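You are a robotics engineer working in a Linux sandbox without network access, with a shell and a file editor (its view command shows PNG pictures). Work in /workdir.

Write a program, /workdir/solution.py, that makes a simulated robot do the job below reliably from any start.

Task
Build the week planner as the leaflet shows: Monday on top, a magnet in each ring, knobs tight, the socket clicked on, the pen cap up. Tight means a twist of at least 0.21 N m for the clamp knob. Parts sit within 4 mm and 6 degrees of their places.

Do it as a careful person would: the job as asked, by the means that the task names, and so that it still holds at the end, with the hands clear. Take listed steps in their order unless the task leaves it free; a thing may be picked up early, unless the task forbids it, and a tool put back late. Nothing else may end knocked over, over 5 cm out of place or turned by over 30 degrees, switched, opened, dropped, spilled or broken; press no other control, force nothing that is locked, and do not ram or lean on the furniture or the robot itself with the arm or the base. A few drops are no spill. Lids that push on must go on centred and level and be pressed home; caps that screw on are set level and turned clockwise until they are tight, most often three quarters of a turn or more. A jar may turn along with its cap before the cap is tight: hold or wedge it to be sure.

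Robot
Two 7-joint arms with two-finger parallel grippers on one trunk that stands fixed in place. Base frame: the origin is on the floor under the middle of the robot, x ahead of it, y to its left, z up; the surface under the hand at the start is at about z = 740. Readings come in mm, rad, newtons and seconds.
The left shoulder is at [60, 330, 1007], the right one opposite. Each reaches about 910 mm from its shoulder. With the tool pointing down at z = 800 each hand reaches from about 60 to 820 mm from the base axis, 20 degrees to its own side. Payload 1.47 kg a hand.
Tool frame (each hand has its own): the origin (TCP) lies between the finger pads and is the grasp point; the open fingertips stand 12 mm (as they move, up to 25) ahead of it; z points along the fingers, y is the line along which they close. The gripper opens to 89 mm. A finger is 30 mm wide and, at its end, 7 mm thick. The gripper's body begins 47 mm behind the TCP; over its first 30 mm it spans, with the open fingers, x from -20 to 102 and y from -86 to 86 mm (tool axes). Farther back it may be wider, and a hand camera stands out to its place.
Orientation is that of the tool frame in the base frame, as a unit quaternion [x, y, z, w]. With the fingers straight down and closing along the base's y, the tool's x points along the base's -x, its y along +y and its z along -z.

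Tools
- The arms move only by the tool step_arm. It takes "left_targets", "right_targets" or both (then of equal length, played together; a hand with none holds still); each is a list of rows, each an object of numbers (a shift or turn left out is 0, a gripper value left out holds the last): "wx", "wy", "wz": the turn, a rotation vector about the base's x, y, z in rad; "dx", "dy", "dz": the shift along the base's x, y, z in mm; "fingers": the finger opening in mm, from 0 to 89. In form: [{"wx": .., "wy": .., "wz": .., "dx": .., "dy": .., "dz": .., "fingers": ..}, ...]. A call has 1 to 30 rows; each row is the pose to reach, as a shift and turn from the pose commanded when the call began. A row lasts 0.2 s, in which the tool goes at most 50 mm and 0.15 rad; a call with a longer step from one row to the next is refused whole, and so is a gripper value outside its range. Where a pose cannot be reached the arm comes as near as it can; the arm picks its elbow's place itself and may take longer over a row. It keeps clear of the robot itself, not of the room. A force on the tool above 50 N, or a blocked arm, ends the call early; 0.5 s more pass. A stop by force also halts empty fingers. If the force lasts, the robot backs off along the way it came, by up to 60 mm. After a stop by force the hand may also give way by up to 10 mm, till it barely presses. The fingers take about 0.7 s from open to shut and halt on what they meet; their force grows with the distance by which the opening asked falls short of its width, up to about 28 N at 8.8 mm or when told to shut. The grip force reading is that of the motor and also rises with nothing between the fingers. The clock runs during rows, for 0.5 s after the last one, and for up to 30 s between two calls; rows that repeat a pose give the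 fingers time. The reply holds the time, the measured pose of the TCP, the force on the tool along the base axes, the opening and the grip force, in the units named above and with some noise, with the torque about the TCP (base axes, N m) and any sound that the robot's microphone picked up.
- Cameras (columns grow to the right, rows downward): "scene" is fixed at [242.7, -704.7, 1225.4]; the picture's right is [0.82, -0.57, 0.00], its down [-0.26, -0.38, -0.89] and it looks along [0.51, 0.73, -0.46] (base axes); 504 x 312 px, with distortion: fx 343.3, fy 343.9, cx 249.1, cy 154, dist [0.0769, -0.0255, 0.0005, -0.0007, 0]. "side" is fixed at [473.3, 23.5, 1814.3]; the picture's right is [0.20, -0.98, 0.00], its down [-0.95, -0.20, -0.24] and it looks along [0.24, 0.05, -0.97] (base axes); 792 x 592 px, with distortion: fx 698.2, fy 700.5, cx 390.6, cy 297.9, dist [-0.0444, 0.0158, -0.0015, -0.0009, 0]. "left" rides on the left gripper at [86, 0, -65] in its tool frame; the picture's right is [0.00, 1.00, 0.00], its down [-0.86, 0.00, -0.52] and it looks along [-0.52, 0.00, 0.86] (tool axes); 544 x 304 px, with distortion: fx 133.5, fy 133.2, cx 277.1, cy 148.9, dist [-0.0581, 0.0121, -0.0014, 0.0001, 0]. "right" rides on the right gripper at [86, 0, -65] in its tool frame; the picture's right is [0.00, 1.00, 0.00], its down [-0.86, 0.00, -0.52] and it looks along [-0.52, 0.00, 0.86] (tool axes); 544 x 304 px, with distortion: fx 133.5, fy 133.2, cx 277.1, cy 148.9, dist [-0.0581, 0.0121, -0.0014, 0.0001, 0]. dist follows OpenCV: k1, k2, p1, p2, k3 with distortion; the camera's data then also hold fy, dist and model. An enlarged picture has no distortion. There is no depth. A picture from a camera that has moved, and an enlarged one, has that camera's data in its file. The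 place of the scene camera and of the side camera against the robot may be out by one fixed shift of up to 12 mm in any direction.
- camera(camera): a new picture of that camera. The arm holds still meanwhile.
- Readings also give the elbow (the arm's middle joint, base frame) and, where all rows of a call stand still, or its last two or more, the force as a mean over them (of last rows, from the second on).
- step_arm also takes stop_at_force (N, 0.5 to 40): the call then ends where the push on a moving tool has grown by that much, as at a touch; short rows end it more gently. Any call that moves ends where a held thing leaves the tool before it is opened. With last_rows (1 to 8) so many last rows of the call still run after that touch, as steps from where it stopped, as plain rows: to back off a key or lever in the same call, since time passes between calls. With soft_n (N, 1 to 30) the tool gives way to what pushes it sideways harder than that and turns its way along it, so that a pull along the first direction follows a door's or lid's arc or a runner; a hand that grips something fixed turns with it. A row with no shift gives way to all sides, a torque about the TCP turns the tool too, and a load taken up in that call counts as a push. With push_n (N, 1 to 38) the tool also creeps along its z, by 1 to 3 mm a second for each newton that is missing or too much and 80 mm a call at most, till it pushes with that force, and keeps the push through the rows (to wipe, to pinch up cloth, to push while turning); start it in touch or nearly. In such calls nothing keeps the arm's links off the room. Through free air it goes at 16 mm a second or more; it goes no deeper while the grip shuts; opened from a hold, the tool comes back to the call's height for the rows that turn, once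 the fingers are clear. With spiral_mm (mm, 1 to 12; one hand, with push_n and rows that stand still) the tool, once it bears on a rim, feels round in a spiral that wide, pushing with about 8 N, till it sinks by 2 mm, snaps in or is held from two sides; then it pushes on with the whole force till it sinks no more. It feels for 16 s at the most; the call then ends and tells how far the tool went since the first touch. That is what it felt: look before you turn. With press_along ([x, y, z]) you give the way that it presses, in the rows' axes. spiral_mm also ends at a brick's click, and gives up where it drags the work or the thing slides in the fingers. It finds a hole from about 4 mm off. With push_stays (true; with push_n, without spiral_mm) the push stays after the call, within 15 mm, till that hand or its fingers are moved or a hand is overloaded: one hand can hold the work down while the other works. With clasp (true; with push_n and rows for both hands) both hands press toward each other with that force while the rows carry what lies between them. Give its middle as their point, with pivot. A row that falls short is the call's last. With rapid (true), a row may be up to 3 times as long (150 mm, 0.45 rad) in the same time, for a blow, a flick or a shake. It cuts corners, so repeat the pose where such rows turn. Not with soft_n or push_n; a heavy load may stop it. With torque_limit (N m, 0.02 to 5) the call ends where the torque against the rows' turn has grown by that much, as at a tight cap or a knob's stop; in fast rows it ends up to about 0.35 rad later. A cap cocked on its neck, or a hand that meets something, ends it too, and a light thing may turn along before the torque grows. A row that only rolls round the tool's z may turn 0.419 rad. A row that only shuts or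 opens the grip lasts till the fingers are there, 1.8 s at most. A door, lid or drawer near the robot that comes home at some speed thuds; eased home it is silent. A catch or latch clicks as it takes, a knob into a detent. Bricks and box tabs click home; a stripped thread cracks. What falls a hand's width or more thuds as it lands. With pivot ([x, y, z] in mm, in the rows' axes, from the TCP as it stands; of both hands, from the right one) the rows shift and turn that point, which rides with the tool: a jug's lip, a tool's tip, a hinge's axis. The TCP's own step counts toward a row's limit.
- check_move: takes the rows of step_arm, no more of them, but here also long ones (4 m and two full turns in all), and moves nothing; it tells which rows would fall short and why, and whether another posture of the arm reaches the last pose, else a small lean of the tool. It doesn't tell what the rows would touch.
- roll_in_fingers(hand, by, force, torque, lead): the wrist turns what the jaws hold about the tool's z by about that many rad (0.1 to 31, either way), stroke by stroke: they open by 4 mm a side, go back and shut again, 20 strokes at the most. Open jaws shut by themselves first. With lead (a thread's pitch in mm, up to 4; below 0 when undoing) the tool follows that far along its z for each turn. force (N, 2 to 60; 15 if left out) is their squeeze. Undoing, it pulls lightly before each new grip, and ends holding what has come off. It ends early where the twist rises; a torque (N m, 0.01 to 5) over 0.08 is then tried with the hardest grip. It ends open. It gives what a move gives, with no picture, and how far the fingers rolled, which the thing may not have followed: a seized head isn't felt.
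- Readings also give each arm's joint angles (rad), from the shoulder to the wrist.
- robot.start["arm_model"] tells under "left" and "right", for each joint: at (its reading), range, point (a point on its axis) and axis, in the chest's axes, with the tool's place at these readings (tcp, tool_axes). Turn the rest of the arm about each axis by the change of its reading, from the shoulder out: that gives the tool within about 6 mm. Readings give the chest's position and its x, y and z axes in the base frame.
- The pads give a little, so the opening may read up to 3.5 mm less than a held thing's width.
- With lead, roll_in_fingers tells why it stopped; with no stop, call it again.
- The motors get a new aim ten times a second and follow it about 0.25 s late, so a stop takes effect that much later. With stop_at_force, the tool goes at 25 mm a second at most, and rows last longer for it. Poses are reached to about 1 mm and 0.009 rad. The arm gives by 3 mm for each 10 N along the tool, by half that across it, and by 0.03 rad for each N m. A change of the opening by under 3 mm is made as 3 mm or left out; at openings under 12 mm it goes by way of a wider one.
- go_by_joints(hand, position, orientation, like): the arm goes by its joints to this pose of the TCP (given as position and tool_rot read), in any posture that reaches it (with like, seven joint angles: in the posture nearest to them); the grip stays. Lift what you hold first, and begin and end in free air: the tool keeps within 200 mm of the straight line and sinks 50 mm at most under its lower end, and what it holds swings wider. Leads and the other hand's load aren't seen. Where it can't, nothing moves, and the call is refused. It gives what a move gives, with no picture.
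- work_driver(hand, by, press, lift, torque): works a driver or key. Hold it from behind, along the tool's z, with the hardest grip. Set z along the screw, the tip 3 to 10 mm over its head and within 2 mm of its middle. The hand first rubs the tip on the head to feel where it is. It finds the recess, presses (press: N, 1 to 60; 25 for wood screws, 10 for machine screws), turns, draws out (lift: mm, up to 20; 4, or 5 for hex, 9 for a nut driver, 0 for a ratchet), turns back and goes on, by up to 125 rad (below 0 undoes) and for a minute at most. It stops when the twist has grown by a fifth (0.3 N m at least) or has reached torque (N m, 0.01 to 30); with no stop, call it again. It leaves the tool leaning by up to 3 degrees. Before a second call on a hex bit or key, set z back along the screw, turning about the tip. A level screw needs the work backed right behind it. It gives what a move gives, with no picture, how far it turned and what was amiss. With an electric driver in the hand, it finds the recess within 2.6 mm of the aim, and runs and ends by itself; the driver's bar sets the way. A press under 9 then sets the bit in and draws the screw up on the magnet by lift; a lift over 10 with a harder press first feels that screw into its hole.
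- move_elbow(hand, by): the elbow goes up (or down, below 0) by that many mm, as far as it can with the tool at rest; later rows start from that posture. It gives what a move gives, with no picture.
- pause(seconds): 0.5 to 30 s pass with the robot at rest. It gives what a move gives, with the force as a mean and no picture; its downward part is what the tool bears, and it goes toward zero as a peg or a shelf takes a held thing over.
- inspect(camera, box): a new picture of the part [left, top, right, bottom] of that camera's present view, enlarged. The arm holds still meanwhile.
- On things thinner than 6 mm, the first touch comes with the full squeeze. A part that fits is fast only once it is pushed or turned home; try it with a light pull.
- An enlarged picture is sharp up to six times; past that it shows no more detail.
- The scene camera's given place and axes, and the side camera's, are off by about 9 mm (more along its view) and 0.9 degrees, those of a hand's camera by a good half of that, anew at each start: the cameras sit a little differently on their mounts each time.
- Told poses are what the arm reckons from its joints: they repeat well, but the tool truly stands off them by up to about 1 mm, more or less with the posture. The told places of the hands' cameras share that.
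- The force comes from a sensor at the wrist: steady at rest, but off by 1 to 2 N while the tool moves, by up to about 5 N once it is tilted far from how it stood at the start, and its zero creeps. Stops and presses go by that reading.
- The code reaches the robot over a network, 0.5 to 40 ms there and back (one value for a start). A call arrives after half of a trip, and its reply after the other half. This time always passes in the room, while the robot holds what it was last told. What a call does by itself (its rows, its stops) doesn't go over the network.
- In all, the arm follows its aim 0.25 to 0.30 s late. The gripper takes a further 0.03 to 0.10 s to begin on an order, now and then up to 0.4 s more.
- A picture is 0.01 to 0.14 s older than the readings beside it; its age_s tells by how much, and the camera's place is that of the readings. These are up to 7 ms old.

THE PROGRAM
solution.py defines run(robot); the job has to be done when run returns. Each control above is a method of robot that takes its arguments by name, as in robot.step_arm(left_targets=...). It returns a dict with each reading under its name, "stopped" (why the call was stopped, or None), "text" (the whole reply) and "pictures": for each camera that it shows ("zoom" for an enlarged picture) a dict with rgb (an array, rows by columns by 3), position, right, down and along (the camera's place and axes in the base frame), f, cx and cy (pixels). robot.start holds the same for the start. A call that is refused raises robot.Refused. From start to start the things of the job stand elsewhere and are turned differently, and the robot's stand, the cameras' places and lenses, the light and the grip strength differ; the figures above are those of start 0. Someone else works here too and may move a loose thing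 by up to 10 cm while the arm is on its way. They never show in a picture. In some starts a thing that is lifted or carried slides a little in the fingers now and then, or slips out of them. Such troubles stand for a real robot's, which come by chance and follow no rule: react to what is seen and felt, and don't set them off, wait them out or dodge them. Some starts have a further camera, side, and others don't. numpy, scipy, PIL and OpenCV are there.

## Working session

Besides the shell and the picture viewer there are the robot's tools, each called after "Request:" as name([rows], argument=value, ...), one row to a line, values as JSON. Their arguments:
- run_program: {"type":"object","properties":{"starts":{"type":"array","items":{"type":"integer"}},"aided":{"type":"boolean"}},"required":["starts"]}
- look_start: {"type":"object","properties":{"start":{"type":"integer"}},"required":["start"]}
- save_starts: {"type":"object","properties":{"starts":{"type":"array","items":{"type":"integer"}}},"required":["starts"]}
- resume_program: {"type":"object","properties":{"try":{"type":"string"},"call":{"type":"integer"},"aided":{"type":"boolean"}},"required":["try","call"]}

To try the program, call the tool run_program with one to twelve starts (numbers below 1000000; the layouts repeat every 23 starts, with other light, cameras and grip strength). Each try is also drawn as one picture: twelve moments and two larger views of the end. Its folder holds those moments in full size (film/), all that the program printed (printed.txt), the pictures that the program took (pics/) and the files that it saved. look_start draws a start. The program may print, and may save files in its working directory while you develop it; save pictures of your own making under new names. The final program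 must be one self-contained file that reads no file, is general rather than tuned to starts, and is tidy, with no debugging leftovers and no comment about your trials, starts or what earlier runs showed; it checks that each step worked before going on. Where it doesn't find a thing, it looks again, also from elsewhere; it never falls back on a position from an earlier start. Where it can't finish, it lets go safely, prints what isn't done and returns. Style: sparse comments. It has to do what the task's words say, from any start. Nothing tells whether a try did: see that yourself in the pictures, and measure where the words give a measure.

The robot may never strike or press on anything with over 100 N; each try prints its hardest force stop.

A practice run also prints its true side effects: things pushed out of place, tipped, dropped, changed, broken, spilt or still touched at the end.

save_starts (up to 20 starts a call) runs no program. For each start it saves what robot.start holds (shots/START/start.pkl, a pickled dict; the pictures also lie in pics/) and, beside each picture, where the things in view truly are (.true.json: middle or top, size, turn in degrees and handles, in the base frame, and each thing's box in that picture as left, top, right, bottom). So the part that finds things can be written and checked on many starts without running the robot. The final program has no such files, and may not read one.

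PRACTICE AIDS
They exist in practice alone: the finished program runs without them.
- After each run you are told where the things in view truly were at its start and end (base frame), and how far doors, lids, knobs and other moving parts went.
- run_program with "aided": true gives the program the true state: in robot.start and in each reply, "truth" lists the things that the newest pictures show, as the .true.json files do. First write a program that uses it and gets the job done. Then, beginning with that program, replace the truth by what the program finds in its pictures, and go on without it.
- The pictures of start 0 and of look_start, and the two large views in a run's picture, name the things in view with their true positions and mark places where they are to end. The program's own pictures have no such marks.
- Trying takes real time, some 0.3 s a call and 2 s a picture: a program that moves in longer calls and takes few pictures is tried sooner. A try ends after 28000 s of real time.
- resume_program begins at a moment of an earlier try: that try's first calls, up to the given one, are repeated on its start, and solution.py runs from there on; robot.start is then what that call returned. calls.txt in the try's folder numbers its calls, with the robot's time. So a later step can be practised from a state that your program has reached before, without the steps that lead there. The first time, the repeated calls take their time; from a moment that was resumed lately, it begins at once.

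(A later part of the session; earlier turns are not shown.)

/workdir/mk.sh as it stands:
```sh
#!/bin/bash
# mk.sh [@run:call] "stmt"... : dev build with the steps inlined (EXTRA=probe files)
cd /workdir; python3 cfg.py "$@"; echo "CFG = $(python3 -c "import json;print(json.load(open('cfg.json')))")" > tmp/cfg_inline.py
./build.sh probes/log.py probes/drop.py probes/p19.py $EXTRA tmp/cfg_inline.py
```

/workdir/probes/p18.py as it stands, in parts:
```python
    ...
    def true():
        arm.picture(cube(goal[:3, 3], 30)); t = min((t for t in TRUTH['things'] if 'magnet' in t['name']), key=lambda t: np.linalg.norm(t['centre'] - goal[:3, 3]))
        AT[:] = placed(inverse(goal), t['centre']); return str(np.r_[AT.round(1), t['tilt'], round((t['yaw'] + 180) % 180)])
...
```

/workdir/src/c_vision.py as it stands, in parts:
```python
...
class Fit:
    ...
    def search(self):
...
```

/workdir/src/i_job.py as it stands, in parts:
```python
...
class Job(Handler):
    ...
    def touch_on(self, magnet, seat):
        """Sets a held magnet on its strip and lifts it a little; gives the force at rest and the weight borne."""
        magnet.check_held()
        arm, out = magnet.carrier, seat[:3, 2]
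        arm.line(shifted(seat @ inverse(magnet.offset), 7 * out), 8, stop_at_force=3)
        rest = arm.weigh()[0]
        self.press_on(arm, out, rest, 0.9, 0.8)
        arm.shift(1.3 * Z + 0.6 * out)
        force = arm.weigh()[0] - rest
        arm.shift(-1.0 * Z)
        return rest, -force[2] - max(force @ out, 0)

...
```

```bash
cd /workdir && awk '/STEP 17/,/STEP 18/' runs/079_start6001/dev.txt | cut -c1-240 | tail -22; cat probes/log.py | cut -c1-260 | head -120
```

```text
[1430]   see magnet [216] q 0.41 s 0.41 n 101 mm 0.30 d [-0.16 -0.16 -0.18] [ 0.    0.02 -0.  ]
[1430]   held 14.8 true[ 1.   0.7 -0.5] y-56 t0
[1436]   see magnet [217] q 0.35 s 0.35 n 102 mm 0.30 d [-0.04  0.01 -0.04] [ 0.   -0.02  0.03]
[1436]   see magnet [217] q 0.36 s 0.36 n 102 mm 0.30 d [ 0.05  0.01 -0.11] [-0.   -0.1   0.03]
[1437]   site 218 q 0.71 n 479 d [ 0.22  0.13 -0.08] [ 0.32 -0.46  0.  ] eye [617.  75. 906.]
[1453]   site 219 q 0.67 n 465 d [-0.34  0.56 -0.04] [ 0.13 -0.25 -0.18] eye [622.  76. 906.]
[1473]   see magnet [220] q 0.29 s 0.29 n 101 mm 0.30 d [-0.03 -0.   -0.04] [-0.01  0.03 -0.  ]
[1473]   see magnet [220] q 0.30 s 0.30 n 101 mm 0.30 d [-0.1  -0.05 -0.12] [-0.03  0.08 -0.  ]
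[1478]   see magnet [221] q 0.56 s 0.56 n 156 mm 0.30 d [ 0.85 -0.53  0.06] [-0.02  0.08  0.1 ]
[1478] TAKE magnet left c4.5 h[ 0.  0. 33.] o36 [685 239 773] z[-0. -0. -1.] x[ 0.7  0.7 -0. ] -> [711  72 825] z[ 1.   -0.03 -0.  ] x[ 0. -0.  1.]
[1481]   see magnet [222] q 0.57 s 0.57 n 156 mm 0.30 d [-0.06 -0.09  0.15] [-0.05  0.01 -0.21]
[1485]   see magnet [223] q 0.34 s 0.34 n 102 mm 0.30 d [ 0.1   0.03 -0.07] [-0.03  0.06 -0.  ]
[1487]   see magnet [224] q 0.40 s 0.40 n 102 mm 0.30 d [-0.05 -0.03 -0.01] [-0.03  0.05 -0.  ]
[1487]   see magnet [224] q 0.41 s 0.41 n 101 mm 0.30 d [-0.08 -0.06 -0.05] [-0.09  0.11 -0.  ]
[1487]   held 15.1 true[0.3 0.7 0.2] y-71 t0
[1491]   see magnet [225] q 0.36 s 0.36 n 102 mm 0.30 d [-0.05  0.01  0.01] [-0.   -0.02  0.02]
[1491]   see magnet [225] q 0.37 s 0.37 n 102 mm 0.30 d [-0.1   0.01  0.06] [-0.   -0.06  0.02]
[1492]   site 226 q 0.70 n 470 d [-0.63 -0.3   0.25] [ 0.1  -0.45  0.02] eye [618.  76. 906.]
[1510]   site 227 q 0.64 n 399 d [-0.27  0.28  0.19] [ 0.05 -0.35  0.09] eye [653.  75. 906.]
[1510]   MAGNET 1 L33- g0.5 F0.0,0.1 - g0.6 F0.3,0.0 L33- g1.3 F0.1,0.1 - g0.8 F0.5,0.0 L33ON g-0.1 F0.3,-1.9 P0.2,-1.7 [-11.9   0.4   1.9] t90 base true[-0.7 -0.  -0.4] y-91 t0
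[1510]   see magnet [227] q 0.46 s 0.46 n 164 mm 0.30 d [-0.05 -0.11  1.16] [-0.  -0.2 -0. ]
[1511] STEP 18 the Friday magnet t 2095 real 2295


import pickle, os, time, traceback
LOG = []
_out = open('dev.txt', 'w')
np.set_printoptions(suppress=True, linewidth=200, precision=2, legacy='1.25')
CALLS = [0]
def say(*a):
    print(f'[{CALLS[0]}]', *a, file=_out); _out.flush()
def xyz(T): return np.r_[T[:3,3],np.degrees(turn_vector(T[:3,:3]))]
_call = Room.call
def call(self, control, **k):
    try: r = _call(self, control, **k)
    except Trouble as e:
        say('REFUSED', control, {a: np.round(b, 2) for a, b in k.items() if a in ('position', 'like')}, self.readings.get(k.get('hand', 'left') + '_joint angles'), str(e)[:200]); CALLS[0] += 1; raise
    CALLS[0] += 1
    if r.get('truth') and control == 'inspect': TRUTH['things'] = r['truth']['things'] if isinstance(r['truth'], dict) else r['truth']
    extra = [l for l in r['text'].split('\n') if not l.startswith(('t:', 'left_', 'right_', 'chest', 'left joints', 'right joints')) and 'joints allow' not in l and 'stops so far' not in l] if control not in ('inspect', 'camera') else []
    if (r.get('stopped') or extra) and not (len(extra) == 1 and 'as much as was asked' in extra[0]): say('  ~', control, ' | '.join(extra).replace('the force on the tool changed by as much as was asked; the commanded pose now lies on the row\'s line, as far al
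    return r
Room.call = call
_picture = Arm.picture
def picture(self, points=None, least=91):
    v = _picture(self, points, least); v.index = len(LOG)
    if len(LOG) > 20: settle(LOG[-20])
    LOG.append(dict(rgb=cv2.imencode('.jpg', np.ascontiguousarray(v.rgb), [cv2.IMWRITE_JPEG_QUALITY, 97, cv2.IMWRITE_JPEG_SAMPLING_FACTOR, cv2.IMWRITE_JPEG_SAMPLING_FACTOR_444])[1].tobytes(), f=v.f, cx=v.centre[0], cy=v.centre[1], pose=v.pose, tool=self.pose, 
    return v
Arm.picture = picture
_sighting = Sighting.__init__
def sighting(self, kind, guess, views, sigma, *a, **k):
    _sighting(self, kind, guess, views, sigma, *a, **k)
    if not QUIET[0]:
        name = NAMES.get(id(kind))
        for v in views: LOG[v.index]['fits'].append((name, guess, self.pose, sigma, a))
        say('  see', name, [v.index for v in views], 'q %.2f s %.2f n %d mm %.2f' % (self.quality, self.fit.score, self.fit.count, self.mismatch), 'd', placed(self.pose, kind.shape.middle) - placed(guess, kind.shape.middle), np.degrees(turn_vector(self.pose[:3
Sighting.__init__ = sighting
QUIET, NAMES, TAG = [False], {}, ['']
_identify = Handler.identify
def identify(self, former, views):
    QUIET[0] = True; t0 = time.time()
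    lost = [p for p in former if p.pose is None]
    try: return _identify(self, former, views)
    finally:
        QUIET[0] = False
        say('found', views[0].index, views[-1].index, round(time.time() - t0, 1), '; '.join(f'{p.name[:4]} ' + ('MISSING' if p.pose is None else str(p.centre.round().astype(int))) for p in lost))
Handler.identify = identify
_examine = Handler.examine
def examine(self, part):
    a, t0 = part.pose, time.time(); FALLEN.clear(); _examine(self, part)
    for s in FALLEN:
        for v in s.views: LOG[v.index]['fits'].append((NAMES.get(id(part.kind)), a, s.pose, None, ()))
        was = part.pose; part.put(s.pose)
        say('EXAMINE', part.name, was is not None, part.centre.round(), 'up', part.pose[2, :3].round(2), 'moved', np.round(gap(a, part.pose)), 'q', [round(s.quality, 2)], [v.index for v in s.views], truly(part), 'mm %.2f %.0fs' % (s.mismatch, time.time() - t0)
FALLEN, _fallen = [], fallen_sighting
def fallen_sighting(*a): FALLEN.append(_fallen(*a)); return FALLEN[-1]
Handler.examine = examine
_gone = Handler.gone
def gone(self, part, views):
    QUIET[0] = True
    try: return _gone(self, part, views)
    finally: QUIET[0] = False
Handler.gone = gone
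def traced(cls, name, show):
    f = getattr(cls, name)
    def g(self, *a, **k):
        t0 = time.time(); r = f(self, *a, **k); say(name, show(self, r, *a), '%.1fs' % (time.time() - t0)); return r
    setattr(cls, name, g)
def pose_words(T):
    z = T[:3, 2]; return f'{T[:3,3].round().astype(int)} z{z.round(2)} x{T[:3,0].round(1)}'
def leg_words(legs): return ' + '.join(f'{l.take.arm.hand} c{l.cost:.1f} h{l.take.hold.tool[:3,3].round()} o{l.take.opening} {pose_words(l.take.pose @ l.take.grasp)} -> {pose_words(l.leave.pose @ l.leave.grasp)}' for l in legs) or 'NONE'
traced(Planner, 'relay', lambda s, r, *a: s.part.name + ' ' + leg_words(r)); traced(Planner, 'handover', lambda s, r, *a: s.part.name + ' ' + leg_words(r))
_take = Handler.take
def take(self, part, leg):
    say('TAKE', part.name, leg_words([leg])); _take(self, part, leg); say('  held', leg.take.arm.width, truly(part))
Handler.take = take
TRUTH = {}
def truly(part):
    word = part.name.split()[-1]
    things = [t for t in TRUTH.get('things', []) if word in t['name']]
    if not things or part.pose is None: return ''
    mid = np.array([0, 0, 20.]) if word == 'base' else part.shape.middle
    c = placed(part.pose, mid); t = min(things, key=lambda t: np.linalg.norm(t['centre'] - c))
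    return f"true{(t['centre'] - c).round(1)} y{t['yaw']:.0f} t{t['tilt']}"
_lower = Handler.lower
def lower(part, goal, *a, **k):
    arm = part.carrier; _line = arm.line; rec = []
    def line(T, *a, **k):
        s = _line(T, *a, **k); rec.append((xyz(inverse(goal) @ part.pose), arm.wrench)); return s
    arm.line = line
    try: return _lower(part, goal, *a, **k)
    finally:
        del arm.line
        rest = rec[0][1]; W = np.array([(w - rest).ravel() for _, w in rec[1:]])
        say('  lower end', rec[-1][0].round(1), 'F', W[-1].round(1), 'steps', len(rec), 'maxlat %.1f maxT %.2f' % (np.abs(W[:, :2]).max(), np.abs(W[:, 3:]).max()), 'Fz', ' '.join('%.0f:%.0f' % (p[2], (w[0] - rest[0]) @ goal[:3, 2]) for p, w in rec[2:] if abs((
Handler.lower = staticmethod(lower)
_line_up = Handler.line_up
def line_up(self, part, seat):
    r = _line_up(self, part, seat); say('  lined', r, truly(part), 'base', truly(self.base)); return r
Handler.line_up = line_up
_confirm = Handler.confirm
def confirm(self, arm, part):
    try: return _confirm(self, arm, part)
    finally: say('  CONFIRM', part.name, truly(part), 'base', truly(self.base))
Handler.confirm = confirm
_fit = Fit.__init__
def fit(self, shots, guess, sigma, *a, **k):
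    _fit(self, shots, guess, sigma, *a, **k)
    if shots[0][0].spacing == 2.5:
        v = shots[0][1]; c = k.get('pivot'); c = guess[:3, 3] if c is None else c
        LOG[v.index]['built'] = ({k: x for k, x in vars(shots[0][0]).items() if k not in ('boxes', 'rows')}, self.pose)
        say('  site', v.index, 'q %.2f n %d' % (self.score, self.count), 'd', placed(self.pose @ inverse(guess), c) - c, np.degrees(turn_vector(self.pose[:3,:3] @ guess[:3,:3].T)), 'eye', v.eye.round())
Fit.__init__ = fit
_trouble = Trouble.__init__
def trouble(self, *a): _trouble(self, *a); say('TROUBLE', str(self)[:150])
Trouble.__init__ = trouble
def settle(p):
    v = p.pop('view', None)
    if v: p['blockers'] = vars(v.blockers); p['pose2'] = v.pose; p['shade'] = v.shade
def save():
    for p in LOG: settle(p)
```

```bash
cd /workdir && grep -n "MAGNET" -B22 -A3 probes/p19.py probes/drop.py | cut -c1-330 | tail -40; tail -25 runs/079_start6001/dev.txt | cut -c1-400
```

```text
probes/p19.py-6-    arm.weigh = weigh
probes/p19.py-7-    try: R = _touch(self, magnet, seat); r = R[1] > 0.15 + 0.28 * round(5 - (seat[2, 3] - 795) / 30)
probes/p19.py-8-    finally: del arm.weigh
probes/p19.py-9-    f, d = W[1][0] - W[0][0], W[1][1]
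probes/p19.py-10-    CREEP.append('%s%s g%.1f F%.1f,%.1f' % ('' if magnet.hold is HELD[0] else arm.hand[0].upper() + '%.0f' % magnet.hold.tool[2, 3], 'ON' if r else '-', d @ out, f @ out, f[2]) + (' P%.1f,%.1f' % ((arm.wrench[0] - W[0][0]) @ out, (arm.wrench[0] - W[0][0])[2]) if r else '')); HELD[0] = magnet.hold = Hold(magnet.h
probes/p19.py-11-    if time.time() - T0 > LIMIT[0]: raise RuntimeError('time')
probes/p19.py-12-    return R
probes/p19.py-13-Job.touch_on, LIMIT = touch_on, [1e9]
probes/p19.py-14-_follow = Handler.follow_base
probes/p19.py-15-def follow(self, arm, part, points):
probes/p19.py-16-    v = _follow(self, arm, part, points)
probes/p19.py-17-    if CREEP and part.carrier is not arm:
probes/p19.py-18-        level = min(self.rings, key=lambda l: abs(self.strips[l].centre[2] - part.centre[2])); ring = self.strips[level].pose @ self.rings[level]; t = ''
probes/p19.py-19-        m, s = (min((t for t in TRUTH.get('things', []) if w in t['name']), key=lambda t: np.linalg.norm(t['centre'] - ring[:3, 3]), default=None) for w in ('magnet', 'strip'))
probes/p19.py-20-        if m and s: t = f"{((m['centre'] - ring[:3, 3]) - (s['centre'] - self.strips[level].centre)).round(1)} t{m['tilt']}"
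probes/p19.py:21:        say('  MAGNET', level, *CREEP, t, 'base', truly(self.base)); CREEP.clear()
probes/p19.py-22-    return v
probes/p19.py-23-Handler.follow_base = follow
probes/p19.py-24-def stray(job, level, dx, dz):
probes/p19.py-25-    real = job.stick_magnet
probes/p19.py-26-    def stick(l):
probes/p19.py-27-        if l != level or DONE.get(l): return real(l)
probes/p19.py-28-        ring = job.rings[l]; job.rings[l] = shifted(ring, np.array([dx, 0, dz]))
probes/p19.py-29-        try: real(l); DONE[l] = 1
probes/p19.py-30-        finally: job.rings[l] = ring
probes/p19.py-31-    Job.stick_magnet = lambda self, l: stick(l)
probes/p19.py-32-DONE, _gather = {}, Job.gather_strays
probes/p19.py-33-def gather(self):
probes/p19.py-34-    before = {m: m.pose for m in self.magnets}; r = _gather(self); out = []
probes/p19.py-35-    for m in self.magnets:
probes/p19.py-36-        if m.rides(self.base):
probes/p19.py-37-            l = min(self.rings, key=lambda l: abs(self.strips[l].centre[2] - m.centre[2])); out.append(f'{l}:{(m.pose - self.strips[l].pose @ self.rings[l])[:3, 3].round(1)}')
probes/p19.py:38:    say('  MAGNETS empty', r, *out); return r
probes/p19.py-39-Job.gather_strays = gather
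probes/p19.py-40-def fussy(n, limit):
probes/p19.py:41:    global MAGNET_MISSES; LIMIT[0] = limit
probes/p19.py:42:    MAGNET_MISSES = (0,) * n + MAGNET_MISSES
probes/p19.py-43-_click = Job.click_socket
probes/p19.py-44-def click(self):
probes/p19.py-45-    rec = []
[2099] STEP 23 the pen t 2834 real 3117
[2099] TAKE pen left c10.0 h[-23.   0.  67.] o36 [818 321 774] z[ 0.26 -0.   -0.97] x[-0. -1.  0.] -> [664 -59 834] z[ 0.68 -0.74 -0.  ] x[ 0. -0.  1.]
[2104]   see pen [318] q 0.46 s 0.46 n 198 mm 0.01 d [ 0.3  -1.88 -0.1 ] [-0.03  0.    0.31]
[2108]   see pen [319] q 0.44 s 0.44 n 165 mm 0.00 d [-0.14  1.46 -0.05] [-0.22  0.02  0.04]
[2110]   see pen [320] q 0.50 s 0.50 n 165 mm 0.00 d [ 0.07 -0.03 -0.01] [-0.07 -0.02 -0.16]
[2110]   see pen [320] q 0.51 s 0.51 n 164 mm 0.00 d [-0.05 -0.52  0.55] [-0.31 -0.03 -0.23]
[2110]   held 15.6 true[ 0.1  0.8 -0.6] y-180 t90
[2122]   see pen [321] q 0.41 s 0.44 n 164 mm 0.01 d [ 0.14  0.11 -0.13] [ 0.09 -0.03  0.06]
[2122]   see pen [321] q 0.44 s 0.45 n 165 mm 0.03 d [-0.42  0.75  2.  ] [0.27 0.13 0.07]
[2126]   site 322 q 0.76 n 308 d [-0.2  -0.62  0.85] [ 0.03 -0.18 -0.16] eye [ 584. -242.  963.]
[2126]   see pen [322] q 0.59 s 0.59 n 151 mm 0.00 d [-0.35  0.47 -0.76] [0.4  0.4  0.01]
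[2126]   lined True true[-0.2 -0.5  0.6] y-64 t0 base true[ 0.3 -0.7 -0.4] y-92 t0
[2149]   lower end [ 0.9  0.2  0.9  0.1 -0.3  0.1] F [-1.6  1.1  5.9  0.   0.  -0. ] steps 22 maxlat 1.6 maxT 0.04 Fz 1:2 1:3 1:5 1:6
[2152]   site 323 q 0.72 n 424 d [ 0.2  -0.66  0.47] [-0.02 -0.28 -0.09] eye [ 584. -242.  963.]
[2152]   see pen [323] q 0.49 s 0.49 n 146 mm 0.03 d [0.85 0.1  0.41] [-0.66 -1.35 -0.  ]
[2152]   CONFIRM pen true[-0.3 -1.1  0.8] y-64 t1 base true[ 0.3 -0.7 -0.4] y-92 t0
[2152] STEP 19 checking the magnets t 2912 real 3197
[2159]   site 324 q 0.67 n 533 d [ 1.04 -0.47  0.44] [0.07 0.1  0.31] eye [525.  34. 965.]
[2159]   see magnet [324] q 0.45 s 0.45 n 117 mm 0.30 d [-0.16 -2.92 -1.84] [-0.   -0.03 -0.  ]
[2159]   see magnet [324] q 0.49 s 0.49 n 108 mm 0.30 d [ 0.1  -0.1   2.14] [0.   0.06 0.04]
[2159]   see magnet [324] q 0.55 s 0.55 n 131 mm 0.30 d [0.14 1.51 1.51] [-0.   -0.06 -0.16]
[2159]   see magnet [324] q 0.53 s 0.53 n 140 mm 0.30 d [-0.01 -0.31  0.51] [0.   0.04 0.04]
[2159]   see magnet [324] q 0.47 s 0.47 n 140 mm 0.30 d [-0.1  -1.18 -0.37] [-0.01 -0.18  0.09]
[2159]   MAGNETS empty set() 1:[-0.   0.6  1.2] 0:[0.2 1.4 1.1] 2:[ 0.1  1.  -1.5] 3:[ 0.   0.2 -0.5] 4:[ 0.   1.8 -1.3]
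[2165] END t 2935 real 3209
```

```bash
cd /workdir && grep -ih "rings" runs/07[569]_*/dev.txt | grep -v STEP | cut -c1-150 | head -8; cat > tmp/ms.py <<'E'
import glob,re,numpy as np
D={l:[] for l in range(5)}
for f in sorted(glob.glob('runs/07[569]_*/dev.txt')):
    L=open(f).read().split('\n'); last={}
    for i,l in enumerate(L):
        m=re.search(r'MAGNET (\d) (.*) \[ *(\S+) +(\S+) +(\S+?) *\] t\d+ base true.* y(-\d+)',l)
        if m:
            d=re.search(r' d \[ *(\S+) +(\S+) +(\S+?) *\]',L[i+1]); hand=re.findall(r'([LR])\d',m[2])
            a=np.radians(float(m[6])); v=np.array([float(m[3]),float(m[4])]); 
            if d and hand: last[int(m[1])]=(hand[-1]=='L',v@[np.cos(a),np.sin(a)],float(m[5]),-float(d[2]),float(d[3]),'ON' in m[2].split(' F')[-2])
    for k,v in last.items(): D[k].append(v)
for k,v in D.items():
    v=np.array(v); v=v[np.hypot(v[:,1],v[:,2])<6]
    for h in (0,1):
        w=v[v[:,0]==h]
        if len(w): print(k,'RL'[h],len(w),'true x,z',w[:,1:3].mean(0).round(1),'sd',w[:,1:3].std(0).round(1),'seen',w[:,3:5].mean(0).round(1),'err sd',(w[:,3:5]-w[:,1:3]).std(0).round(1),'max',np.hypot(w[:,1],w[:,2]).max().round(1))
E
python3 tmp/ms.py
```

```text
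0 R 25 true x,z [-0.5  1.4] sd [0.9 0.8] seen [-0.2  0.7] err sd [0.9 0.4] max 3.3
0 L 6 true x,z [-0.6  0.1] sd [0.6 1.5] seen [-0.5 -0.8] err sd [0.5 0.4] max 2.1
1 R 11 true x,z [0.1 0.3] sd [0.6 1.3] seen [-0.1 -0.1] err sd [0.7 0.3] max 2.0
1 L 20 true x,z [-0.1  0.7] sd [0.9 1.2] seen [-0.4  0.2] err sd [0.9 0.4] max 3.2
2 R 23 true x,z [-0.4  1. ] sd [1. 1.] seen [-0.1  0.5] err sd [0.9 0.5] max 2.8
2 L 8 true x,z [-0.5  0.8] sd [0.5 1.2] seen [-0.2  0.6] err sd [0.5 0.5] max 2.2
3 R 18 true x,z [0.1 0.1] sd [0.8 1.1] seen [ 0.1 -0.1] err sd [0.9 0.5] max 2.7
3 L 13 true x,z [ 0.1 -0.4] sd [0.9 1. ] seen [-0.  -0.5] err sd [1.1 0.5] max 2.2
4 R 17 true x,z [-0.7  0.6] sd [0.8 1.2] seen [-0.3  0. ] err sd [0.8 0.6] max 2.9
4 L 14 true x,z [0.1 0.4] sd [0.7 0.7] seen [ 0.  -0.2] err sd [0.8 0.7] max 1.9
```

```bash
cd /workdir && sed -i 's/inverse(magnet.offset), 7 \* out), 8, stop_at_force=3)/inverse(magnet.offset), 7 * out - 0.6 * Z), 8, stop_at_force=3)/' src/i_job.py && grep -n "0.6 \* Z" src/i_job.py && ./mk.sh "whole()" && cp -r src bak/src_18c
```

```text
273:        arm.line(shifted(seat @ inverse(magnet.offset), 7 * out - 0.6 * Z), 8, stop_at_force=3)
2774 solution.py
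```

Request:
run_program(starts=[7010,7011,7012,7013,7014,7015,7016,7017,7018,7019,7020,7021], aided=true)

```text
start 7010: the program ran to its end; ended at 2946 s after 2041 calls; force stops 0; side effects: none; picture: runs/081_start7010/film.png
truly, at the start (base frame, mm): planner base middle [692.0, 52.0, 760.0], turned -85.0 degrees; grooved post middle [634.0, -132.0, 751.0], turned -95.0 degrees; grooved post middle [772.0, -213.0, 751.0], turned -91.0 degrees; head rail middle [733.0, -279.0, 750.0], turned 7.0 degrees; day strip middle [717.0, 334.0, 759.0], turned -90.0 degrees; pin magnet middle [547.0, 174.0, 751.0], turned -120.0 degrees; day strip middle [522.0, 356.0, 755.0], turned -90.0 degrees; pin magnet middle [512.0, 122.0, 751.0], turned -74.0 degrees; day strip middle [785.0, 399.0, 755.0], turned -89.0 degrees; pin magnet middle [517.0, -20.0, 751.0], turned -85.0 degrees; day strip middle [598.0, 359.0, 759.0], turned -68.0 degrees; pin magnet middle [542.0, 35.0, 751.0], turned -76.0 degrees; day strip middle [680.0, 355.0, 759.0], turned -90.0 degrees; pin magnet middle [560.0, -58.0, 751.0], turned -76.0 degrees; planner pen middle [825.0, 320.0, 751.0], turned -180.0 degrees; mini eraser middle [834.0, -353.0, 753.0], turned 29.0 degrees
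truly, at the end (base frame, mm): planner base middle [608.0, 75.0, 760.0], turned -90.0 degrees; grooved post middle [628.0, -40.0, 856.0], turned 89.0 degrees; grooved post middle [628.0, 189.0, 857.0], turned -90.0 degrees; head rail middle [628.0, 74.0, 944.0], turned 90.0 degrees; day strip middle [628.0, 75.0, 795.0], turned -90.0 degrees; pin magnet middle [562.0, -220.0, 752.0], turned 135.0 degrees; day strip middle [628.0, 75.0, 825.0], turned -90.0 degrees; pin magnet middle [512.0, 122.0, 751.0], turned -74.0 degrees; day strip middle [628.0, 75.0, 855.0], turned -90.0 degrees; pin magnet middle [517.0, -20.0, 751.0], turned -85.0 degrees; day strip middle [628.0, 74.0, 885.0], turned -90.0 degrees; pin magnet middle [622.0, -220.0, 752.0], turned -121.0 degrees; day strip middle [628.0, 74.0, 915.0], turned -90.0 degrees; pin magnet middle [600.0, -92.0, 752.0], turned -75.0 degrees; planner pen middle [825.0, 320.0, 751.0], turned -180.0 degrees; mini eraser middle [834.0, -353.0, 753.0], turned 29.0 degrees
Stopped, as no knob is to be seen. Not done: the left knob, finding the rings, pushing the planner back, the Monday magnet, the Tuesday magnet, the Wednesday magnet, the Thursday magnet, the Friday magnet, checking the magnets, the eraser, the socket, checking the magnets again, the pen, a last look at the magnets.

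start 7011: the program ran to its end; ended at 1919 s after 1376 calls; force stops 0; side effects: none; picture: runs/081_start7011/film.png
truly, at the start (base frame, mm): planner base middle [769.0, 75.0, 760.0], turned -70.0 degrees; grooved post middle [619.0, -118.0, 751.0], turned -100.0 degrees; grooved post middle [769.0, -221.0, 751.0], turned -87.0 degrees; head rail middle [638.0, -270.0, 750.0], turned 0.0 degrees; day strip middle [716.0, 355.0, 759.0], turned -90.0 degrees; pin magnet middle [569.0, 194.0, 751.0], turned -73.0 degrees; day strip middle [543.0, 331.0, 755.0], turned -71.0 degrees; pin magnet middle [616.0, 75.0, 751.0], turned -125.0 degrees; day strip middle [775.0, 384.0, 755.0], turned -85.0 degrees; pin magnet middle [630.0, 11.0, 751.0], turned -96.0 degrees; day strip middle [626.0, 363.0, 759.0], turned -92.0 degrees; pin magnet middle [634.0, -40.0, 751.0], turned -63.0 degrees; day strip middle [658.0, 365.0, 759.0], turned -90.0 degrees; pin magnet middle [572.0, 65.0, 751.0], turned -110.0 degrees; planner pen middle [825.0, 320.0, 751.0], turned -180.0 degrees; mini eraser middle [900.0, -327.0, 753.0], turned -38.0 degrees
truly, at the end (base frame, mm): planner base middle [717.0, 61.0, 760.0], turned -92.0 degrees; grooved post middle [734.0, -55.0, 856.0], turned 88.0 degrees; grooved post middle [740.0, 175.0, 856.0], turned -92.0 degrees; head rail middle [737.0, 59.0, 944.0], turned 88.0 degrees; day strip middle [737.0, 61.0, 795.0], turned -91.0 degrees; pin magnet middle [722.0, 26.0, 915.0], turned 89.0 degrees; day strip middle [738.0, 60.0, 825.0], turned -91.0 degrees; pin magnet middle [722.0, 26.0, 796.0], turned 89.0 degrees; day strip middle [737.0, 60.0, 855.0], turned -91.0 degrees; pin magnet middle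 [721.0, -11.0, 856.0], turned -90.0 degrees; day strip middle [737.0, 60.0, 885.0], turned -91.0 degrees; pin magnet middle [723.0, 62.0, 886.0], turned -91.0 degrees; day strip middle [737.0, 61.0, 915.0], turned -92.0 degrees; pin magnet middle [724.0, 98.0, 825.0], turned -89.0 degrees; planner pen middle [679.0, -50.0, 835.0], turned -62.0 degrees; mini eraser middle [689.0, 122.0, 761.0], turned 88.0 degrees
The week planner is built.

start 7012: the program ran to its end; ended at 2249 s after 1571 calls; force stops 0; side effects: none; picture: runs/081_start7012/film.png
truly, at the start (base frame, mm): planner base middle [701.0, 28.0, 760.0], turned -93.0 degrees; grooved post middle [751.0, -145.0, 751.0], turned -93.0 degrees; grooved post middle [673.0, -227.0, 751.0], turned -89.0 degrees; head rail middle [694.0, -285.0, 750.0], turned -5.0 degrees; day strip middle [716.0, 355.0, 759.0], turned -90.0 degrees; pin magnet middle [514.0, 46.0, 751.0], turned -87.0 degrees; day strip middle [575.0, 337.0, 755.0], turned -93.0 degrees; pin magnet middle [592.0, -10.0, 751.0], turned -88.0 degrees; day strip middle [786.0, 342.0, 743.0], turned -95.0 degrees; pin magnet middle [552.0, 84.0, 751.0], turned -99.0 degrees; day strip middle [624.0, 350.0, 759.0], turned -92.0 degrees; pin magnet middle [522.0, 0.0, 751.0], turned -82.0 degrees; day strip middle [680.0, 355.0, 759.0], turned -90.0 degrees; pin magnet middle [575.0, 33.0, 751.0], turned -122.0 degrees; planner pen middle [825.0, 320.0, 751.0], turned -180.0 degrees; mini eraser middle [904.0, -353.0, 753.0], turned -36.0 degrees
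truly, at the end (base frame, mm): planner base middle [718.0, 32.0, 760.0], turned -91.0 degrees; grooved post middle [737.0, -83.0, 856.0], turned 89.0 degrees; grooved post middle [740.0, 147.0, 856.0], turned -92.0 degrees; head rail middle [738.0, 32.0, 944.0], turned 89.0 degrees; day strip middle [738.0, 32.0, 795.0], turned -90.0 degrees; pin magnet middle [723.0, -38.0, 855.0], turned -90.0 degrees; day strip middle [739.0, 32.0, 825.0], turned -91.0 degrees; pin magnet middle [724.0, -3.0, 796.0], turned 89.0 degrees; day strip middle [738.0, 33.0, 855.0], turned -91.0 degrees; pin magnet middle [725.0, 69.0, 826.0], turned -90.0 degrees; day strip middle [738.0, 33.0, 885.0], turned -91.0 degrees; pin magnet middle [724.0, 34.0, 886.0], turned 90.0 degrees; day strip middle [738.0, 33.0, 915.0], turned -91.0 degrees; pin magnet middle [723.0, -2.0, 915.0], turned -90.0 degrees; planner pen middle [681.0, -79.0, 835.0], turned -61.0 degrees; mini eraser middle [689.0, 92.0, 761.0], turned 89.0 degrees
The week planner is built.

start 7013: the program ran to its end; ended at 2184 s after 1542 calls; force stops 0; side effects: none; picture: runs/081_start7013/film.png
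truly, at the start (base frame, mm): planner base middle [748.0, 59.0, 760.0], turned -62.0 degrees; grooved post middle [760.0, -147.0, 751.0], turned -90.0 degrees; grooved post middle [779.0, -231.0, 751.0], turned -90.0 degrees; head rail middle [685.0, -270.0, 750.0], turned 0.0 degrees; day strip middle [717.0, 360.0, 759.0], turned -90.0 degrees; pin magnet middle [569.0, 153.0, 751.0], turned -118.0 degrees; day strip middle [558.0, 360.0, 755.0], turned -110.0 degrees; pin magnet middle [512.0, 32.0, 751.0], turned -96.0 degrees; day strip middle [776.0, 340.0, 755.0], turned -93.0 degrees; pin magnet middle [565.0, 86.0, 751.0], turned -72.0 degrees; day strip middle [628.0, 355.0, 759.0], turned -90.0 degrees; pin magnet middle [609.0, -132.0, 751.0], turned -73.0 degrees; day strip middle [681.0, 381.0, 759.0], turned -90.0 degrees; pin magnet middle [592.0, -8.0, 751.0], turned -114.0 degrees; planner pen middle [825.0, 320.0, 751.0], turned -180.0 degrees; mini eraser middle [805.0, -338.0, 753.0], turned -7.0 degrees
truly, at the end (base frame, mm): planner base middle [723.0, 35.0, 760.0], turned -90.0 degrees; grooved post middle [744.0, -80.0, 856.0], turned 90.0 degrees; grooved post middle [742.0, 150.0, 856.0], turned -90.0 degrees; head rail middle [743.0, 35.0, 944.0], turned 90.0 degrees; day strip middle [743.0, 34.0, 795.0], turned -89.0 degrees; pin magnet middle [729.0, -34.0, 854.0], turned -88.0 degrees; day strip middle [743.0, 36.0, 825.0], turned -90.0 degrees; pin magnet middle [728.0, 39.0, 884.0], turned 91.0 degrees; day strip middle [743.0, 36.0, 855.0], turned -90.0 degrees; pin magnet middle [729.0, 74.0, 823.0], turned -90.0 degrees; day strip middle [743.0, 37.0, 885.0], turned -90.0 degrees; pin magnet middle [728.0, 2.0, 916.0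], turned -89.0 degrees; day strip middle [743.0, 37.0, 915.0], turned -90.0 degrees; pin magnet middle [729.0, 1.0, 796.0], turned 91.0 degrees; planner pen middle [688.0, -77.0, 835.0], turned -61.0 degrees; mini eraser middle [692.0, 96.0, 761.0], turned 90.0 degrees
The week planner is built.

start 7014: the program ran to its end; ended at 2060 s after 1417 calls; force stops 0; side effects: none; picture: runs/081_start7014/film.png
truly, at the start (base frame, mm): planner base middle [706.0, 70.0, 760.0], turned -102.0 degrees; grooved post middle [679.0, -136.0, 751.0], turned -105.0 degrees; grooved post middle [692.0, -221.0, 751.0], turned -96.0 degrees; head rail middle [691.0, -274.0, 750.0], turned 0.0 degrees; day strip middle [716.0, 355.0, 759.0], turned -90.0 degrees; pin magnet middle [551.0, 146.0, 751.0], turned -102.0 degrees; day strip middle [535.0, 348.0, 755.0], turned -102.0 degrees; pin magnet middle [515.0, 76.0, 751.0], turned -105.0 degrees; day strip middle [783.0, 361.0, 755.0], turned -82.0 degrees; pin magnet middle [578.0, 81.0, 751.0], turned -101.0 degrees; day strip middle [608.0, 356.0, 759.0], turned -90.0 degrees; pin magnet middle [573.0, -13.0, 751.0], turned -98.0 degrees; day strip middle [662.0, 356.0, 759.0], turned -87.0 degrees; pin magnet middle [530.0, -80.0, 751.0], turned -106.0 degrees; planner pen middle [825.0, 320.0, 751.0], turned -180.0 degrees; mini eraser middle [845.0, -336.0, 753.0], turned -7.0 degrees
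truly, at the end (base frame, mm): planner base middle [714.0, 57.0, 760.0], turned -93.0 degrees; grooved post middle [728.0, -58.0, 856.0], turned 87.0 degrees; grooved post middle [740.0, 171.0, 856.0], turned -94.0 degrees; head rail middle [734.0, 56.0, 944.0], turned 87.0 degrees; day strip middle [734.0, 56.0, 795.0], turned -93.0 degrees; pin magnet middle [718.0, 23.0, 797.0], turned 87.0 degrees; day strip middle [734.0, 56.0, 825.0], turned -93.0 degrees; pin magnet middle [717.0, 22.0, 916.0], turned -93.0 degrees; day strip middle [734.0, 57.0, 855.0], turned -93.0 degrees; pin magnet middle [716.0, -14.0, 854.0], turned -92.0 degrees; day strip middle [734.0, 57.0, 885.0], turned -93.0 degrees; pin magnet middle [722.0, 94.0, 824.0], turned -93.0 degrees; day strip middle [734.0, 57.0, 915.0], turned -93.0 degrees; pin magnet middle [720.0, 60.0, 884.0], turned -92.0 degrees; planner pen middle [673.0, -53.0, 835.0], turned -64.0 degrees; mini eraser middle [687.0, 120.0, 761.0], turned 87.0 degrees
The week planner is built.

start 7015: the program ran to its end; ended at 1847 s after 1293 calls; force stops 0; side effects: none; picture: runs/081_start7015/film.png
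truly, at the start (base frame, mm): planner base middle [698.0, 77.0, 760.0], turned -81.0 degrees; grooved post middle [729.0, -130.0, 751.0], turned -76.0 degrees; grooved post middle [659.0, -221.0, 751.0], turned -94.0 degrees; head rail middle [656.0, -276.0, 750.0], turned -3.0 degrees; day strip middle [716.0, 355.0, 759.0], turned -90.0 degrees; pin magnet middle [548.0, 205.0, 751.0], turned -91.0 degrees; day strip middle [537.0, 368.0, 755.0], turned -92.0 degrees; pin magnet middle [584.0, 122.0, 751.0], turned -78.0 degrees; day strip middle [758.0, 366.0, 759.0], turned -84.0 degrees; pin magnet middle [530.0, 45.0, 751.0], turned -82.0 degrees; day strip middle [609.0, 347.0, 759.0], turned -74.0 degrees; pin magnet middle [587.0, 61.0, 751.0], turned -53.0 degrees; day strip middle [665.0, 370.0, 759.0], turned -90.0 degrees; pin magnet middle [557.0, -29.0, 751.0], turned -122.0 degrees; planner pen middle [825.0, 320.0, 751.0], turned -180.0 degrees; mini eraser middle [911.0, -341.0, 753.0], turned -33.0 degrees
truly, at the end (base frame, mm): planner base middle [725.0, 37.0, 760.0], turned -94.0 degrees; grooved post middle [737.0, -79.0, 856.0], turned 86.0 degrees; grooved post middle [752.0, 150.0, 856.0], turned -94.0 degrees; head rail middle [744.0, 35.0, 944.0], turned 86.0 degrees; day strip middle [745.0, 36.0, 795.0], turned -94.0 degrees; pin magnet middle [733.0, 74.0, 825.0], turned -93.0 degrees; day strip middle [745.0, 36.0, 825.0], turned -94.0 degrees; pin magnet middle [728.0, 3.0, 795.0], turned 87.0 degrees; day strip middle [745.0, 36.0, 855.0], turned -94.0 degrees; pin magnet middle [728.0, 3.0, 914.0], turned -94.0 degrees; day strip middle [744.0, 36.0, 885.0], turned -94.0 degrees; pin magnet middle [725.0, -35.0, 854.0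], turned 86.0 degrees; day strip middle [744.0, 36.0, 915.0], turned -94.0 degrees; pin magnet middle [730.0, 37.0, 885.0], turned -93.0 degrees; planner pen middle [682.0, -73.0, 835.0], turned -64.0 degrees; mini eraser middle [698.0, 98.0, 761.0], turned 86.0 degrees
The week planner is built.

start 7016: the program ran to its end; ended at 2613 s after 1755 calls; force stops 0; side effects: none; picture: runs/081_start7016/film.png
truly, at the start (base frame, mm): planner base middle [703.0, 21.0, 760.0], turned -62.0 degrees; grooved post middle [691.0, -155.0, 751.0], turned -90.0 degrees; grooved post middle [689.0, -228.0, 751.0], turned -89.0 degrees; head rail middle [645.0, -279.0, 750.0], turned 3.0 degrees; day strip middle [775.0, 368.0, 755.0], turned -89.0 degrees; pin magnet middle [528.0, 147.0, 751.0], turned -100.0 degrees; day strip middle [576.0, 314.0, 755.0], turned -66.0 degrees; pin magnet middle [524.0, 100.0, 751.0], turned -114.0 degrees; day strip middle [752.0, 355.0, 759.0], turned -90.0 degrees; pin magnet middle [536.0, 33.0, 751.0], turned -92.0 degrees; day strip middle [644.0, 355.0, 759.0], turned -90.0 degrees; pin magnet middle [542.0, -5.0, 751.0], turned -91.0 degrees; day strip middle [680.0, 355.0, 759.0], turned -90.0 degrees; pin magnet middle [521.0, -87.0, 751.0], turned -92.0 degrees; planner pen middle [825.0, 320.0, 751.0], turned -180.0 degrees; mini eraser middle [886.0, -358.0, 753.0], turned -17.0 degrees
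truly, at the end (base frame, mm): planner base middle [724.0, 18.0, 760.0], turned -92.0 degrees; grooved post middle [740.0, -98.0, 856.0], turned 88.0 degrees; grooved post middle [747.0, 132.0, 856.0], turned -93.0 degrees; head rail middle [743.0, 17.0, 944.0], turned 88.0 degrees; day strip middle [744.0, 17.0, 795.0], turned -92.0 degrees; pin magnet middle [728.0, -17.0, 796.0], turned -92.0 degrees; day strip middle [744.0, 17.0, 825.0], turned -92.0 degrees; pin magnet middle [730.0, 55.0, 825.0], turned -92.0 degrees; day strip middle [744.0, 18.0, 855.0], turned -92.0 degrees; pin magnet middle [729.0, 18.0, 884.0], turned 88.0 degrees; day strip middle [743.0, 17.0, 885.0], turned -92.0 degrees; pin magnet middle [728.0, -18.0, 915.0], turned -92.0 degrees; day strip middle [743.0, 18.0, 915.0], turned -92.0 degrees; pin magnet middle [727.0, -53.0, 855.0], turned -92.0 degrees; planner pen middle [719.0, 101.0, 777.0], turned 179.0 degrees; mini eraser middle [695.0, 78.0, 762.0], turned 88.0 degrees
Stopped, as the pen is out of reach. Not done: the pen, a last look at the magnets.

start 7017: the program ran to its end; ended at 2321 s after 1748 calls; force stops 0; side effects: none; picture: runs/081_start7017/film.png
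truly, at the start (base frame, mm): planner base middle [751.0, 15.0, 760.0], turned -97.0 degrees; grooved post middle [712.0, -163.0, 751.0], turned -94.0 degrees; grooved post middle [682.0, -213.0, 751.0], turned -92.0 degrees; head rail middle [696.0, -277.0, 750.0], turned 0.0 degrees; day strip middle [717.0, 368.0, 759.0], turned -90.0 degrees; pin magnet middle [630.0, 192.0, 751.0], turned -118.0 degrees; day strip middle [551.0, 309.0, 755.0], turned -90.0 degrees; pin magnet middle [526.0, 140.0, 751.0], turned -86.0 degrees; day strip middle [775.0, 346.0, 755.0], turned -91.0 degrees; pin magnet middle [570.0, 105.0, 751.0], turned -118.0 degrees; day strip middle [644.0, 355.0, 759.0], turned -90.0 degrees; pin magnet middle [619.0, -29.0, 751.0], turned -99.0 degrees; day strip middle [667.0, 373.0, 759.0], turned -90.0 degrees; pin magnet middle [648.0, 44.0, 751.0], turned -84.0 degrees; planner pen middle [825.0, 320.0, 751.0], turned -180.0 degrees; mini eraser middle [788.0, -344.0, 753.0], turned -16.0 degrees
truly, at the end (base frame, mm): planner base middle [720.0, 15.0, 760.0], turned -89.0 degrees; grooved post middle [741.0, -100.0, 856.0], turned 91.0 degrees; grooved post middle [738.0, 130.0, 856.0], turned -90.0 degrees; head rail middle [739.0, 15.0, 944.0], turned 91.0 degrees; day strip middle [739.0, 15.0, 795.0], turned -89.0 degrees; pin magnet middle [725.0, -19.0, 913.0], turned 93.0 degrees; day strip middle [739.0, 15.0, 825.0], turned -89.0 degrees; pin magnet middle [725.0, 16.0, 885.0], turned -89.0 degrees; day strip middle [739.0, 16.0, 855.0], turned -89.0 degrees; pin magnet middle [725.0, -18.0, 794.0], turned 91.0 degrees; day strip middle [739.0, 15.0, 885.0], turned -89.0 degrees; pin magnet middle [724.0, 52.0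, 824.0], turned -88.0 degrees; day strip middle [739.0, 15.0, 915.0], turned -89.0 degrees; pin magnet middle [726.0, -55.0, 855.0], turned 91.0 degrees; planner pen middle [685.0, -98.0, 835.0], turned -60.0 degrees; mini eraser middle [688.0, 74.0, 761.0], turned 91.0 degrees
The week planner is built.

start 7018: the program ran to its end; ended at 2127 s after 1471 calls; force stops 0; side effects: none; picture: runs/081_start7018/film.png
truly, at the start (base frame, mm): planner base middle [717.0, 73.0, 760.0], turned -92.0 degrees; grooved post middle [635.0, -172.0, 751.0], turned -91.0 degrees; grooved post middle [637.0, -126.0, 751.0], turned -87.0 degrees; head rail middle [643.0, -276.0, 750.0], turned -4.0 degrees; day strip middle [716.0, 363.0, 759.0], turned -90.0 degrees; pin magnet middle [557.0, 162.0, 751.0], turned -54.0 degrees; day strip middle [569.0, 366.0, 755.0], turned -80.0 degrees; pin magnet middle [527.0, 92.0, 751.0], turned -57.0 degrees; day strip middle [785.0, 372.0, 743.0], turned -88.0 degrees; pin magnet middle [603.0, -2.0, 751.0], turned -85.0 degrees; day strip middle [635.0, 338.0, 759.0], turned -96.0 degrees; pin magnet middle [575.0, 111.0, 751.0], turned -97.0 degrees; day strip middle [680.0, 369.0, 759.0], turned -90.0 degrees; pin magnet middle [555.0, 38.0, 751.0], turned -87.0 degrees; planner pen middle [825.0, 320.0, 751.0], turned -180.0 degrees; mini eraser middle [882.0, -248.0, 753.0], turned 2.0 degrees
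truly, at the end (base frame, mm): planner base middle [713.0, 51.0, 760.0], turned -92.0 degrees; grooved post middle [738.0, 165.0, 856.0], turned -93.0 degrees; grooved post middle [728.0, -65.0, 856.0], turned 88.0 degrees; head rail middle [733.0, 51.0, 944.0], turned 88.0 degrees; day strip middle [733.0, 51.0, 795.0], turned -92.0 degrees; pin magnet middle [718.0, 51.0, 886.0], turned -93.0 degrees; day strip middle [733.0, 50.0, 825.0], turned -92.0 degrees; pin magnet middle [716.0, 15.0, 915.0], turned -93.0 degrees; day strip middle [733.0, 50.0, 855.0], turned -92.0 degrees; pin magnet middle [715.0, -21.0, 855.0], turned -93.0 degrees; day strip middle [732.0, 51.0, 885.0], turned -92.0 degrees; pin magnet middle [717.0, 17.0, 795.0], turned 89.0 degrees; day strip middle [732.0, 51.0, 915.0], turned -92.0 degrees; pin magnet middle [720.0, 87.0, 825.0], turned -92.0 degrees; planner pen middle [673.0, -60.0, 835.0], turned -62.0 degrees; mini eraser middle [685.0, 112.0, 761.0], turned 88.0 degrees
The week planner is built.

start 7019: the program ran to its end; ended at 3406 s after 2639 calls; force stops 1, the hardest at 50 N; side effects: none; picture: runs/081_start7019/film.png
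truly, at the start (base frame, mm): planner base middle [733.0, 80.0, 760.0], turned -95.0 degrees; grooved post middle [625.0, -131.0, 751.0], turned -104.0 degrees; grooved post middle [671.0, -219.0, 751.0], turned -84.0 degrees; head rail middle [726.0, -279.0, 750.0], turned -2.0 degrees; day strip middle [716.0, 355.0, 759.0], turned -90.0 degrees; pin magnet middle [525.0, 154.0, 751.0], turned -60.0 degrees; day strip middle [538.0, 365.0, 755.0], turned -98.0 degrees; pin magnet middle [603.0, 189.0, 751.0], turned -99.0 degrees; day strip middle [771.0, 364.0, 755.0], turned -88.0 degrees; pin magnet middle [600.0, 6.0, 751.0], turned -52.0 degrees; day strip middle [629.0, 351.0, 759.0], turned -88.0 degrees; pin magnet middle [516.0, -43.0, 751.0], turned -99.0 degrees; day strip middle [680.0, 355.0, 759.0], turned -90.0 degrees; pin magnet middle [599.0, -50.0, 751.0], turned -113.0 degrees; planner pen middle [825.0, 320.0, 751.0], turned -180.0 degrees; mini eraser middle [897.0, -353.0, 753.0], turned -17.0 degrees
truly, at the end (base frame, mm): planner base middle [708.0, 56.0, 760.0], turned -92.0 degrees; grooved post middle [724.0, -59.0, 856.0], turned 89.0 degrees; grooved post middle [731.0, 171.0, 856.0], turned -92.0 degrees; head rail middle [728.0, 55.0, 944.0], turned 88.0 degrees; day strip middle [728.0, 57.0, 795.0], turned -92.0 degrees; pin magnet middle [713.0, 60.0, 884.0], turned 88.0 degrees; day strip middle [728.0, 56.0, 825.0], turned -92.0 degrees; pin magnet middle [713.0, 21.0, 796.0], turned 88.0 degrees; day strip middle [728.0, 56.0, 855.0], turned -92.0 degrees; pin magnet middle [711.0, -14.0, 853.0], turned -93.0 degrees; day strip middle [728.0, 57.0, 885.0], turned -92.0 degrees; pin magnet middle [712.0, 23.0, 914.0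], turned -91.0 degrees; day strip middle [728.0, 56.0, 915.0], turned -92.0 degrees; pin magnet middle [715.0, 94.0, 823.0], turned -91.0 degrees; planner pen middle [670.0, -54.0, 835.0], turned -64.0 degrees; mini eraser middle [680.0, 117.0, 761.0], turned 88.0 degrees
The week planner is built.

start 7020: the program ran to its end; ended at 1772 s after 1190 calls; force stops 0; side effects: none; picture: runs/081_start7020/film.png
truly, at the start (base frame, mm): planner base middle [692.0, 45.0, 760.0], turned -93.0 degrees; grooved post middle [622.0, -154.0, 751.0], turned -86.0 degrees; grooved post middle [617.0, -217.0, 751.0], turned -94.0 degrees; head rail middle [706.0, -267.0, 750.0], turned -1.0 degrees; day strip middle [782.0, 381.0, 755.0], turned -93.0 degrees; pin magnet middle [542.0, 154.0, 751.0], turned -105.0 degrees; day strip middle [547.0, 319.0, 755.0], turned -104.0 degrees; pin magnet middle [590.0, 140.0, 751.0], turned -82.0 degrees; day strip middle [752.0, 355.0, 759.0], turned -90.0 degrees; pin magnet middle [530.0, 87.0, 751.0], turned -68.0 degrees; day strip middle [625.0, 362.0, 759.0], turned -88.0 degrees; pin magnet middle [550.0, 8.0, 751.0], turned -127.0 degrees; day strip middle [689.0, 338.0, 759.0], turned -84.0 degrees; pin magnet middle [520.0, -87.0, 751.0], turned -58.0 degrees; planner pen middle [825.0, 320.0, 751.0], turned -180.0 degrees; mini eraser middle [905.0, -245.0, 753.0], turned 2.0 degrees
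truly, at the end (base frame, mm): planner base middle [718.0, 24.0, 760.0], turned -90.0 degrees; grooved post middle [737.0, -91.0, 856.0], turned 90.0 degrees; grooved post middle [739.0, 139.0, 856.0], turned -91.0 degrees; head rail middle [738.0, 23.0, 944.0], turned 89.0 degrees; day strip middle [738.0, 24.0, 795.0], turned -90.0 degrees; pin magnet middle [724.0, 25.0, 885.0], turned -90.0 degrees; day strip middle [738.0, 22.0, 825.0], turned -90.0 degrees; pin magnet middle [724.0, 60.0, 825.0], turned -90.0 degrees; day strip middle [738.0, 24.0, 855.0], turned -90.0 degrees; pin magnet middle [723.0, -10.0, 914.0], turned -91.0 degrees; day strip middle [738.0, 24.0, 885.0], turned -90.0 degrees; pin magnet middle [723.0, -12.0, 796.0], turned 90.0 degrees; day strip middle [738.0, 25.0, 915.0], turned -90.0 degrees; pin magnet middle [723.0, -46.0, 855.0], turned -90.0 degrees; planner pen middle [683.0, -88.0, 835.0], turned -57.0 degrees; mini eraser middle [688.0, 84.0, 761.0], turned 90.0 degrees
The week planner is built.

start 7021: the program ran to its end; ended at 2034 s after 1404 calls; force stops 0; side effects: none; picture: runs/081_start7021/film.png
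truly, at the start (base frame, mm): planner base middle [715.0, 41.0, 760.0], turned -112.0 degrees; grooved post middle [742.0, -152.0, 751.0], turned -89.0 degrees; grooved post middle [679.0, -207.0, 751.0], turned -92.0 degrees; head rail middle [748.0, -273.0, 750.0], turned 6.0 degrees; day strip middle [716.0, 355.0, 759.0], turned -90.0 degrees; pin magnet middle [541.0, 194.0, 751.0], turned -104.0 degrees; day strip middle [536.0, 356.0, 755.0], turned -81.0 degrees; pin magnet middle [575.0, 97.0, 751.0], turned -94.0 degrees; day strip middle [773.0, 363.0, 755.0], turned -91.0 degrees; pin magnet middle [513.0, 76.0, 751.0], turned -72.0 degrees; day strip middle [628.0, 345.0, 759.0], turned -92.0 degrees; pin magnet middle [570.0, 15.0, 751.0], turned -85.0 degrees; day strip middle [662.0, 341.0, 759.0], turned -88.0 degrees; pin magnet middle [540.0, -59.0, 751.0], turned -74.0 degrees; planner pen middle [825.0, 320.0, 751.0], turned -180.0 degrees; mini eraser middle [773.0, -349.0, 753.0], turned -16.0 degrees
truly, at the end (base frame, mm): planner base middle [720.0, 20.0, 760.0], turned -93.0 degrees; grooved post middle [733.0, -96.0, 856.0], turned 86.0 degrees; grooved post middle [746.0, 134.0, 856.0], turned -94.0 degrees; head rail middle [740.0, 19.0, 944.0], turned 87.0 degrees; day strip middle [739.0, 20.0, 795.0], turned -93.0 degrees; pin magnet middle [727.0, 58.0, 827.0], turned -93.0 degrees; day strip middle [740.0, 20.0, 825.0], turned -93.0 degrees; pin magnet middle [723.0, -14.0, 795.0], turned -93.0 degrees; day strip middle [740.0, 20.0, 855.0], turned -93.0 degrees; pin magnet middle [725.0, 21.0, 884.0], turned -93.0 degrees; day strip middle [739.0, 20.0, 885.0], turned -93.0 degrees; pin magnet middle [721.0, -49.0,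 856.0], turned -93.0 degrees; day strip middle [739.0, 20.0, 915.0], turned -93.0 degrees; pin magnet middle [723.0, -15.0, 916.0], turned -93.0 degrees; planner pen middle [679.0, -90.0, 835.0], turned -61.0 degrees; mini eraser middle [693.0, 82.0, 761.0], turned -94.0 degrees
The week planner is built.
```

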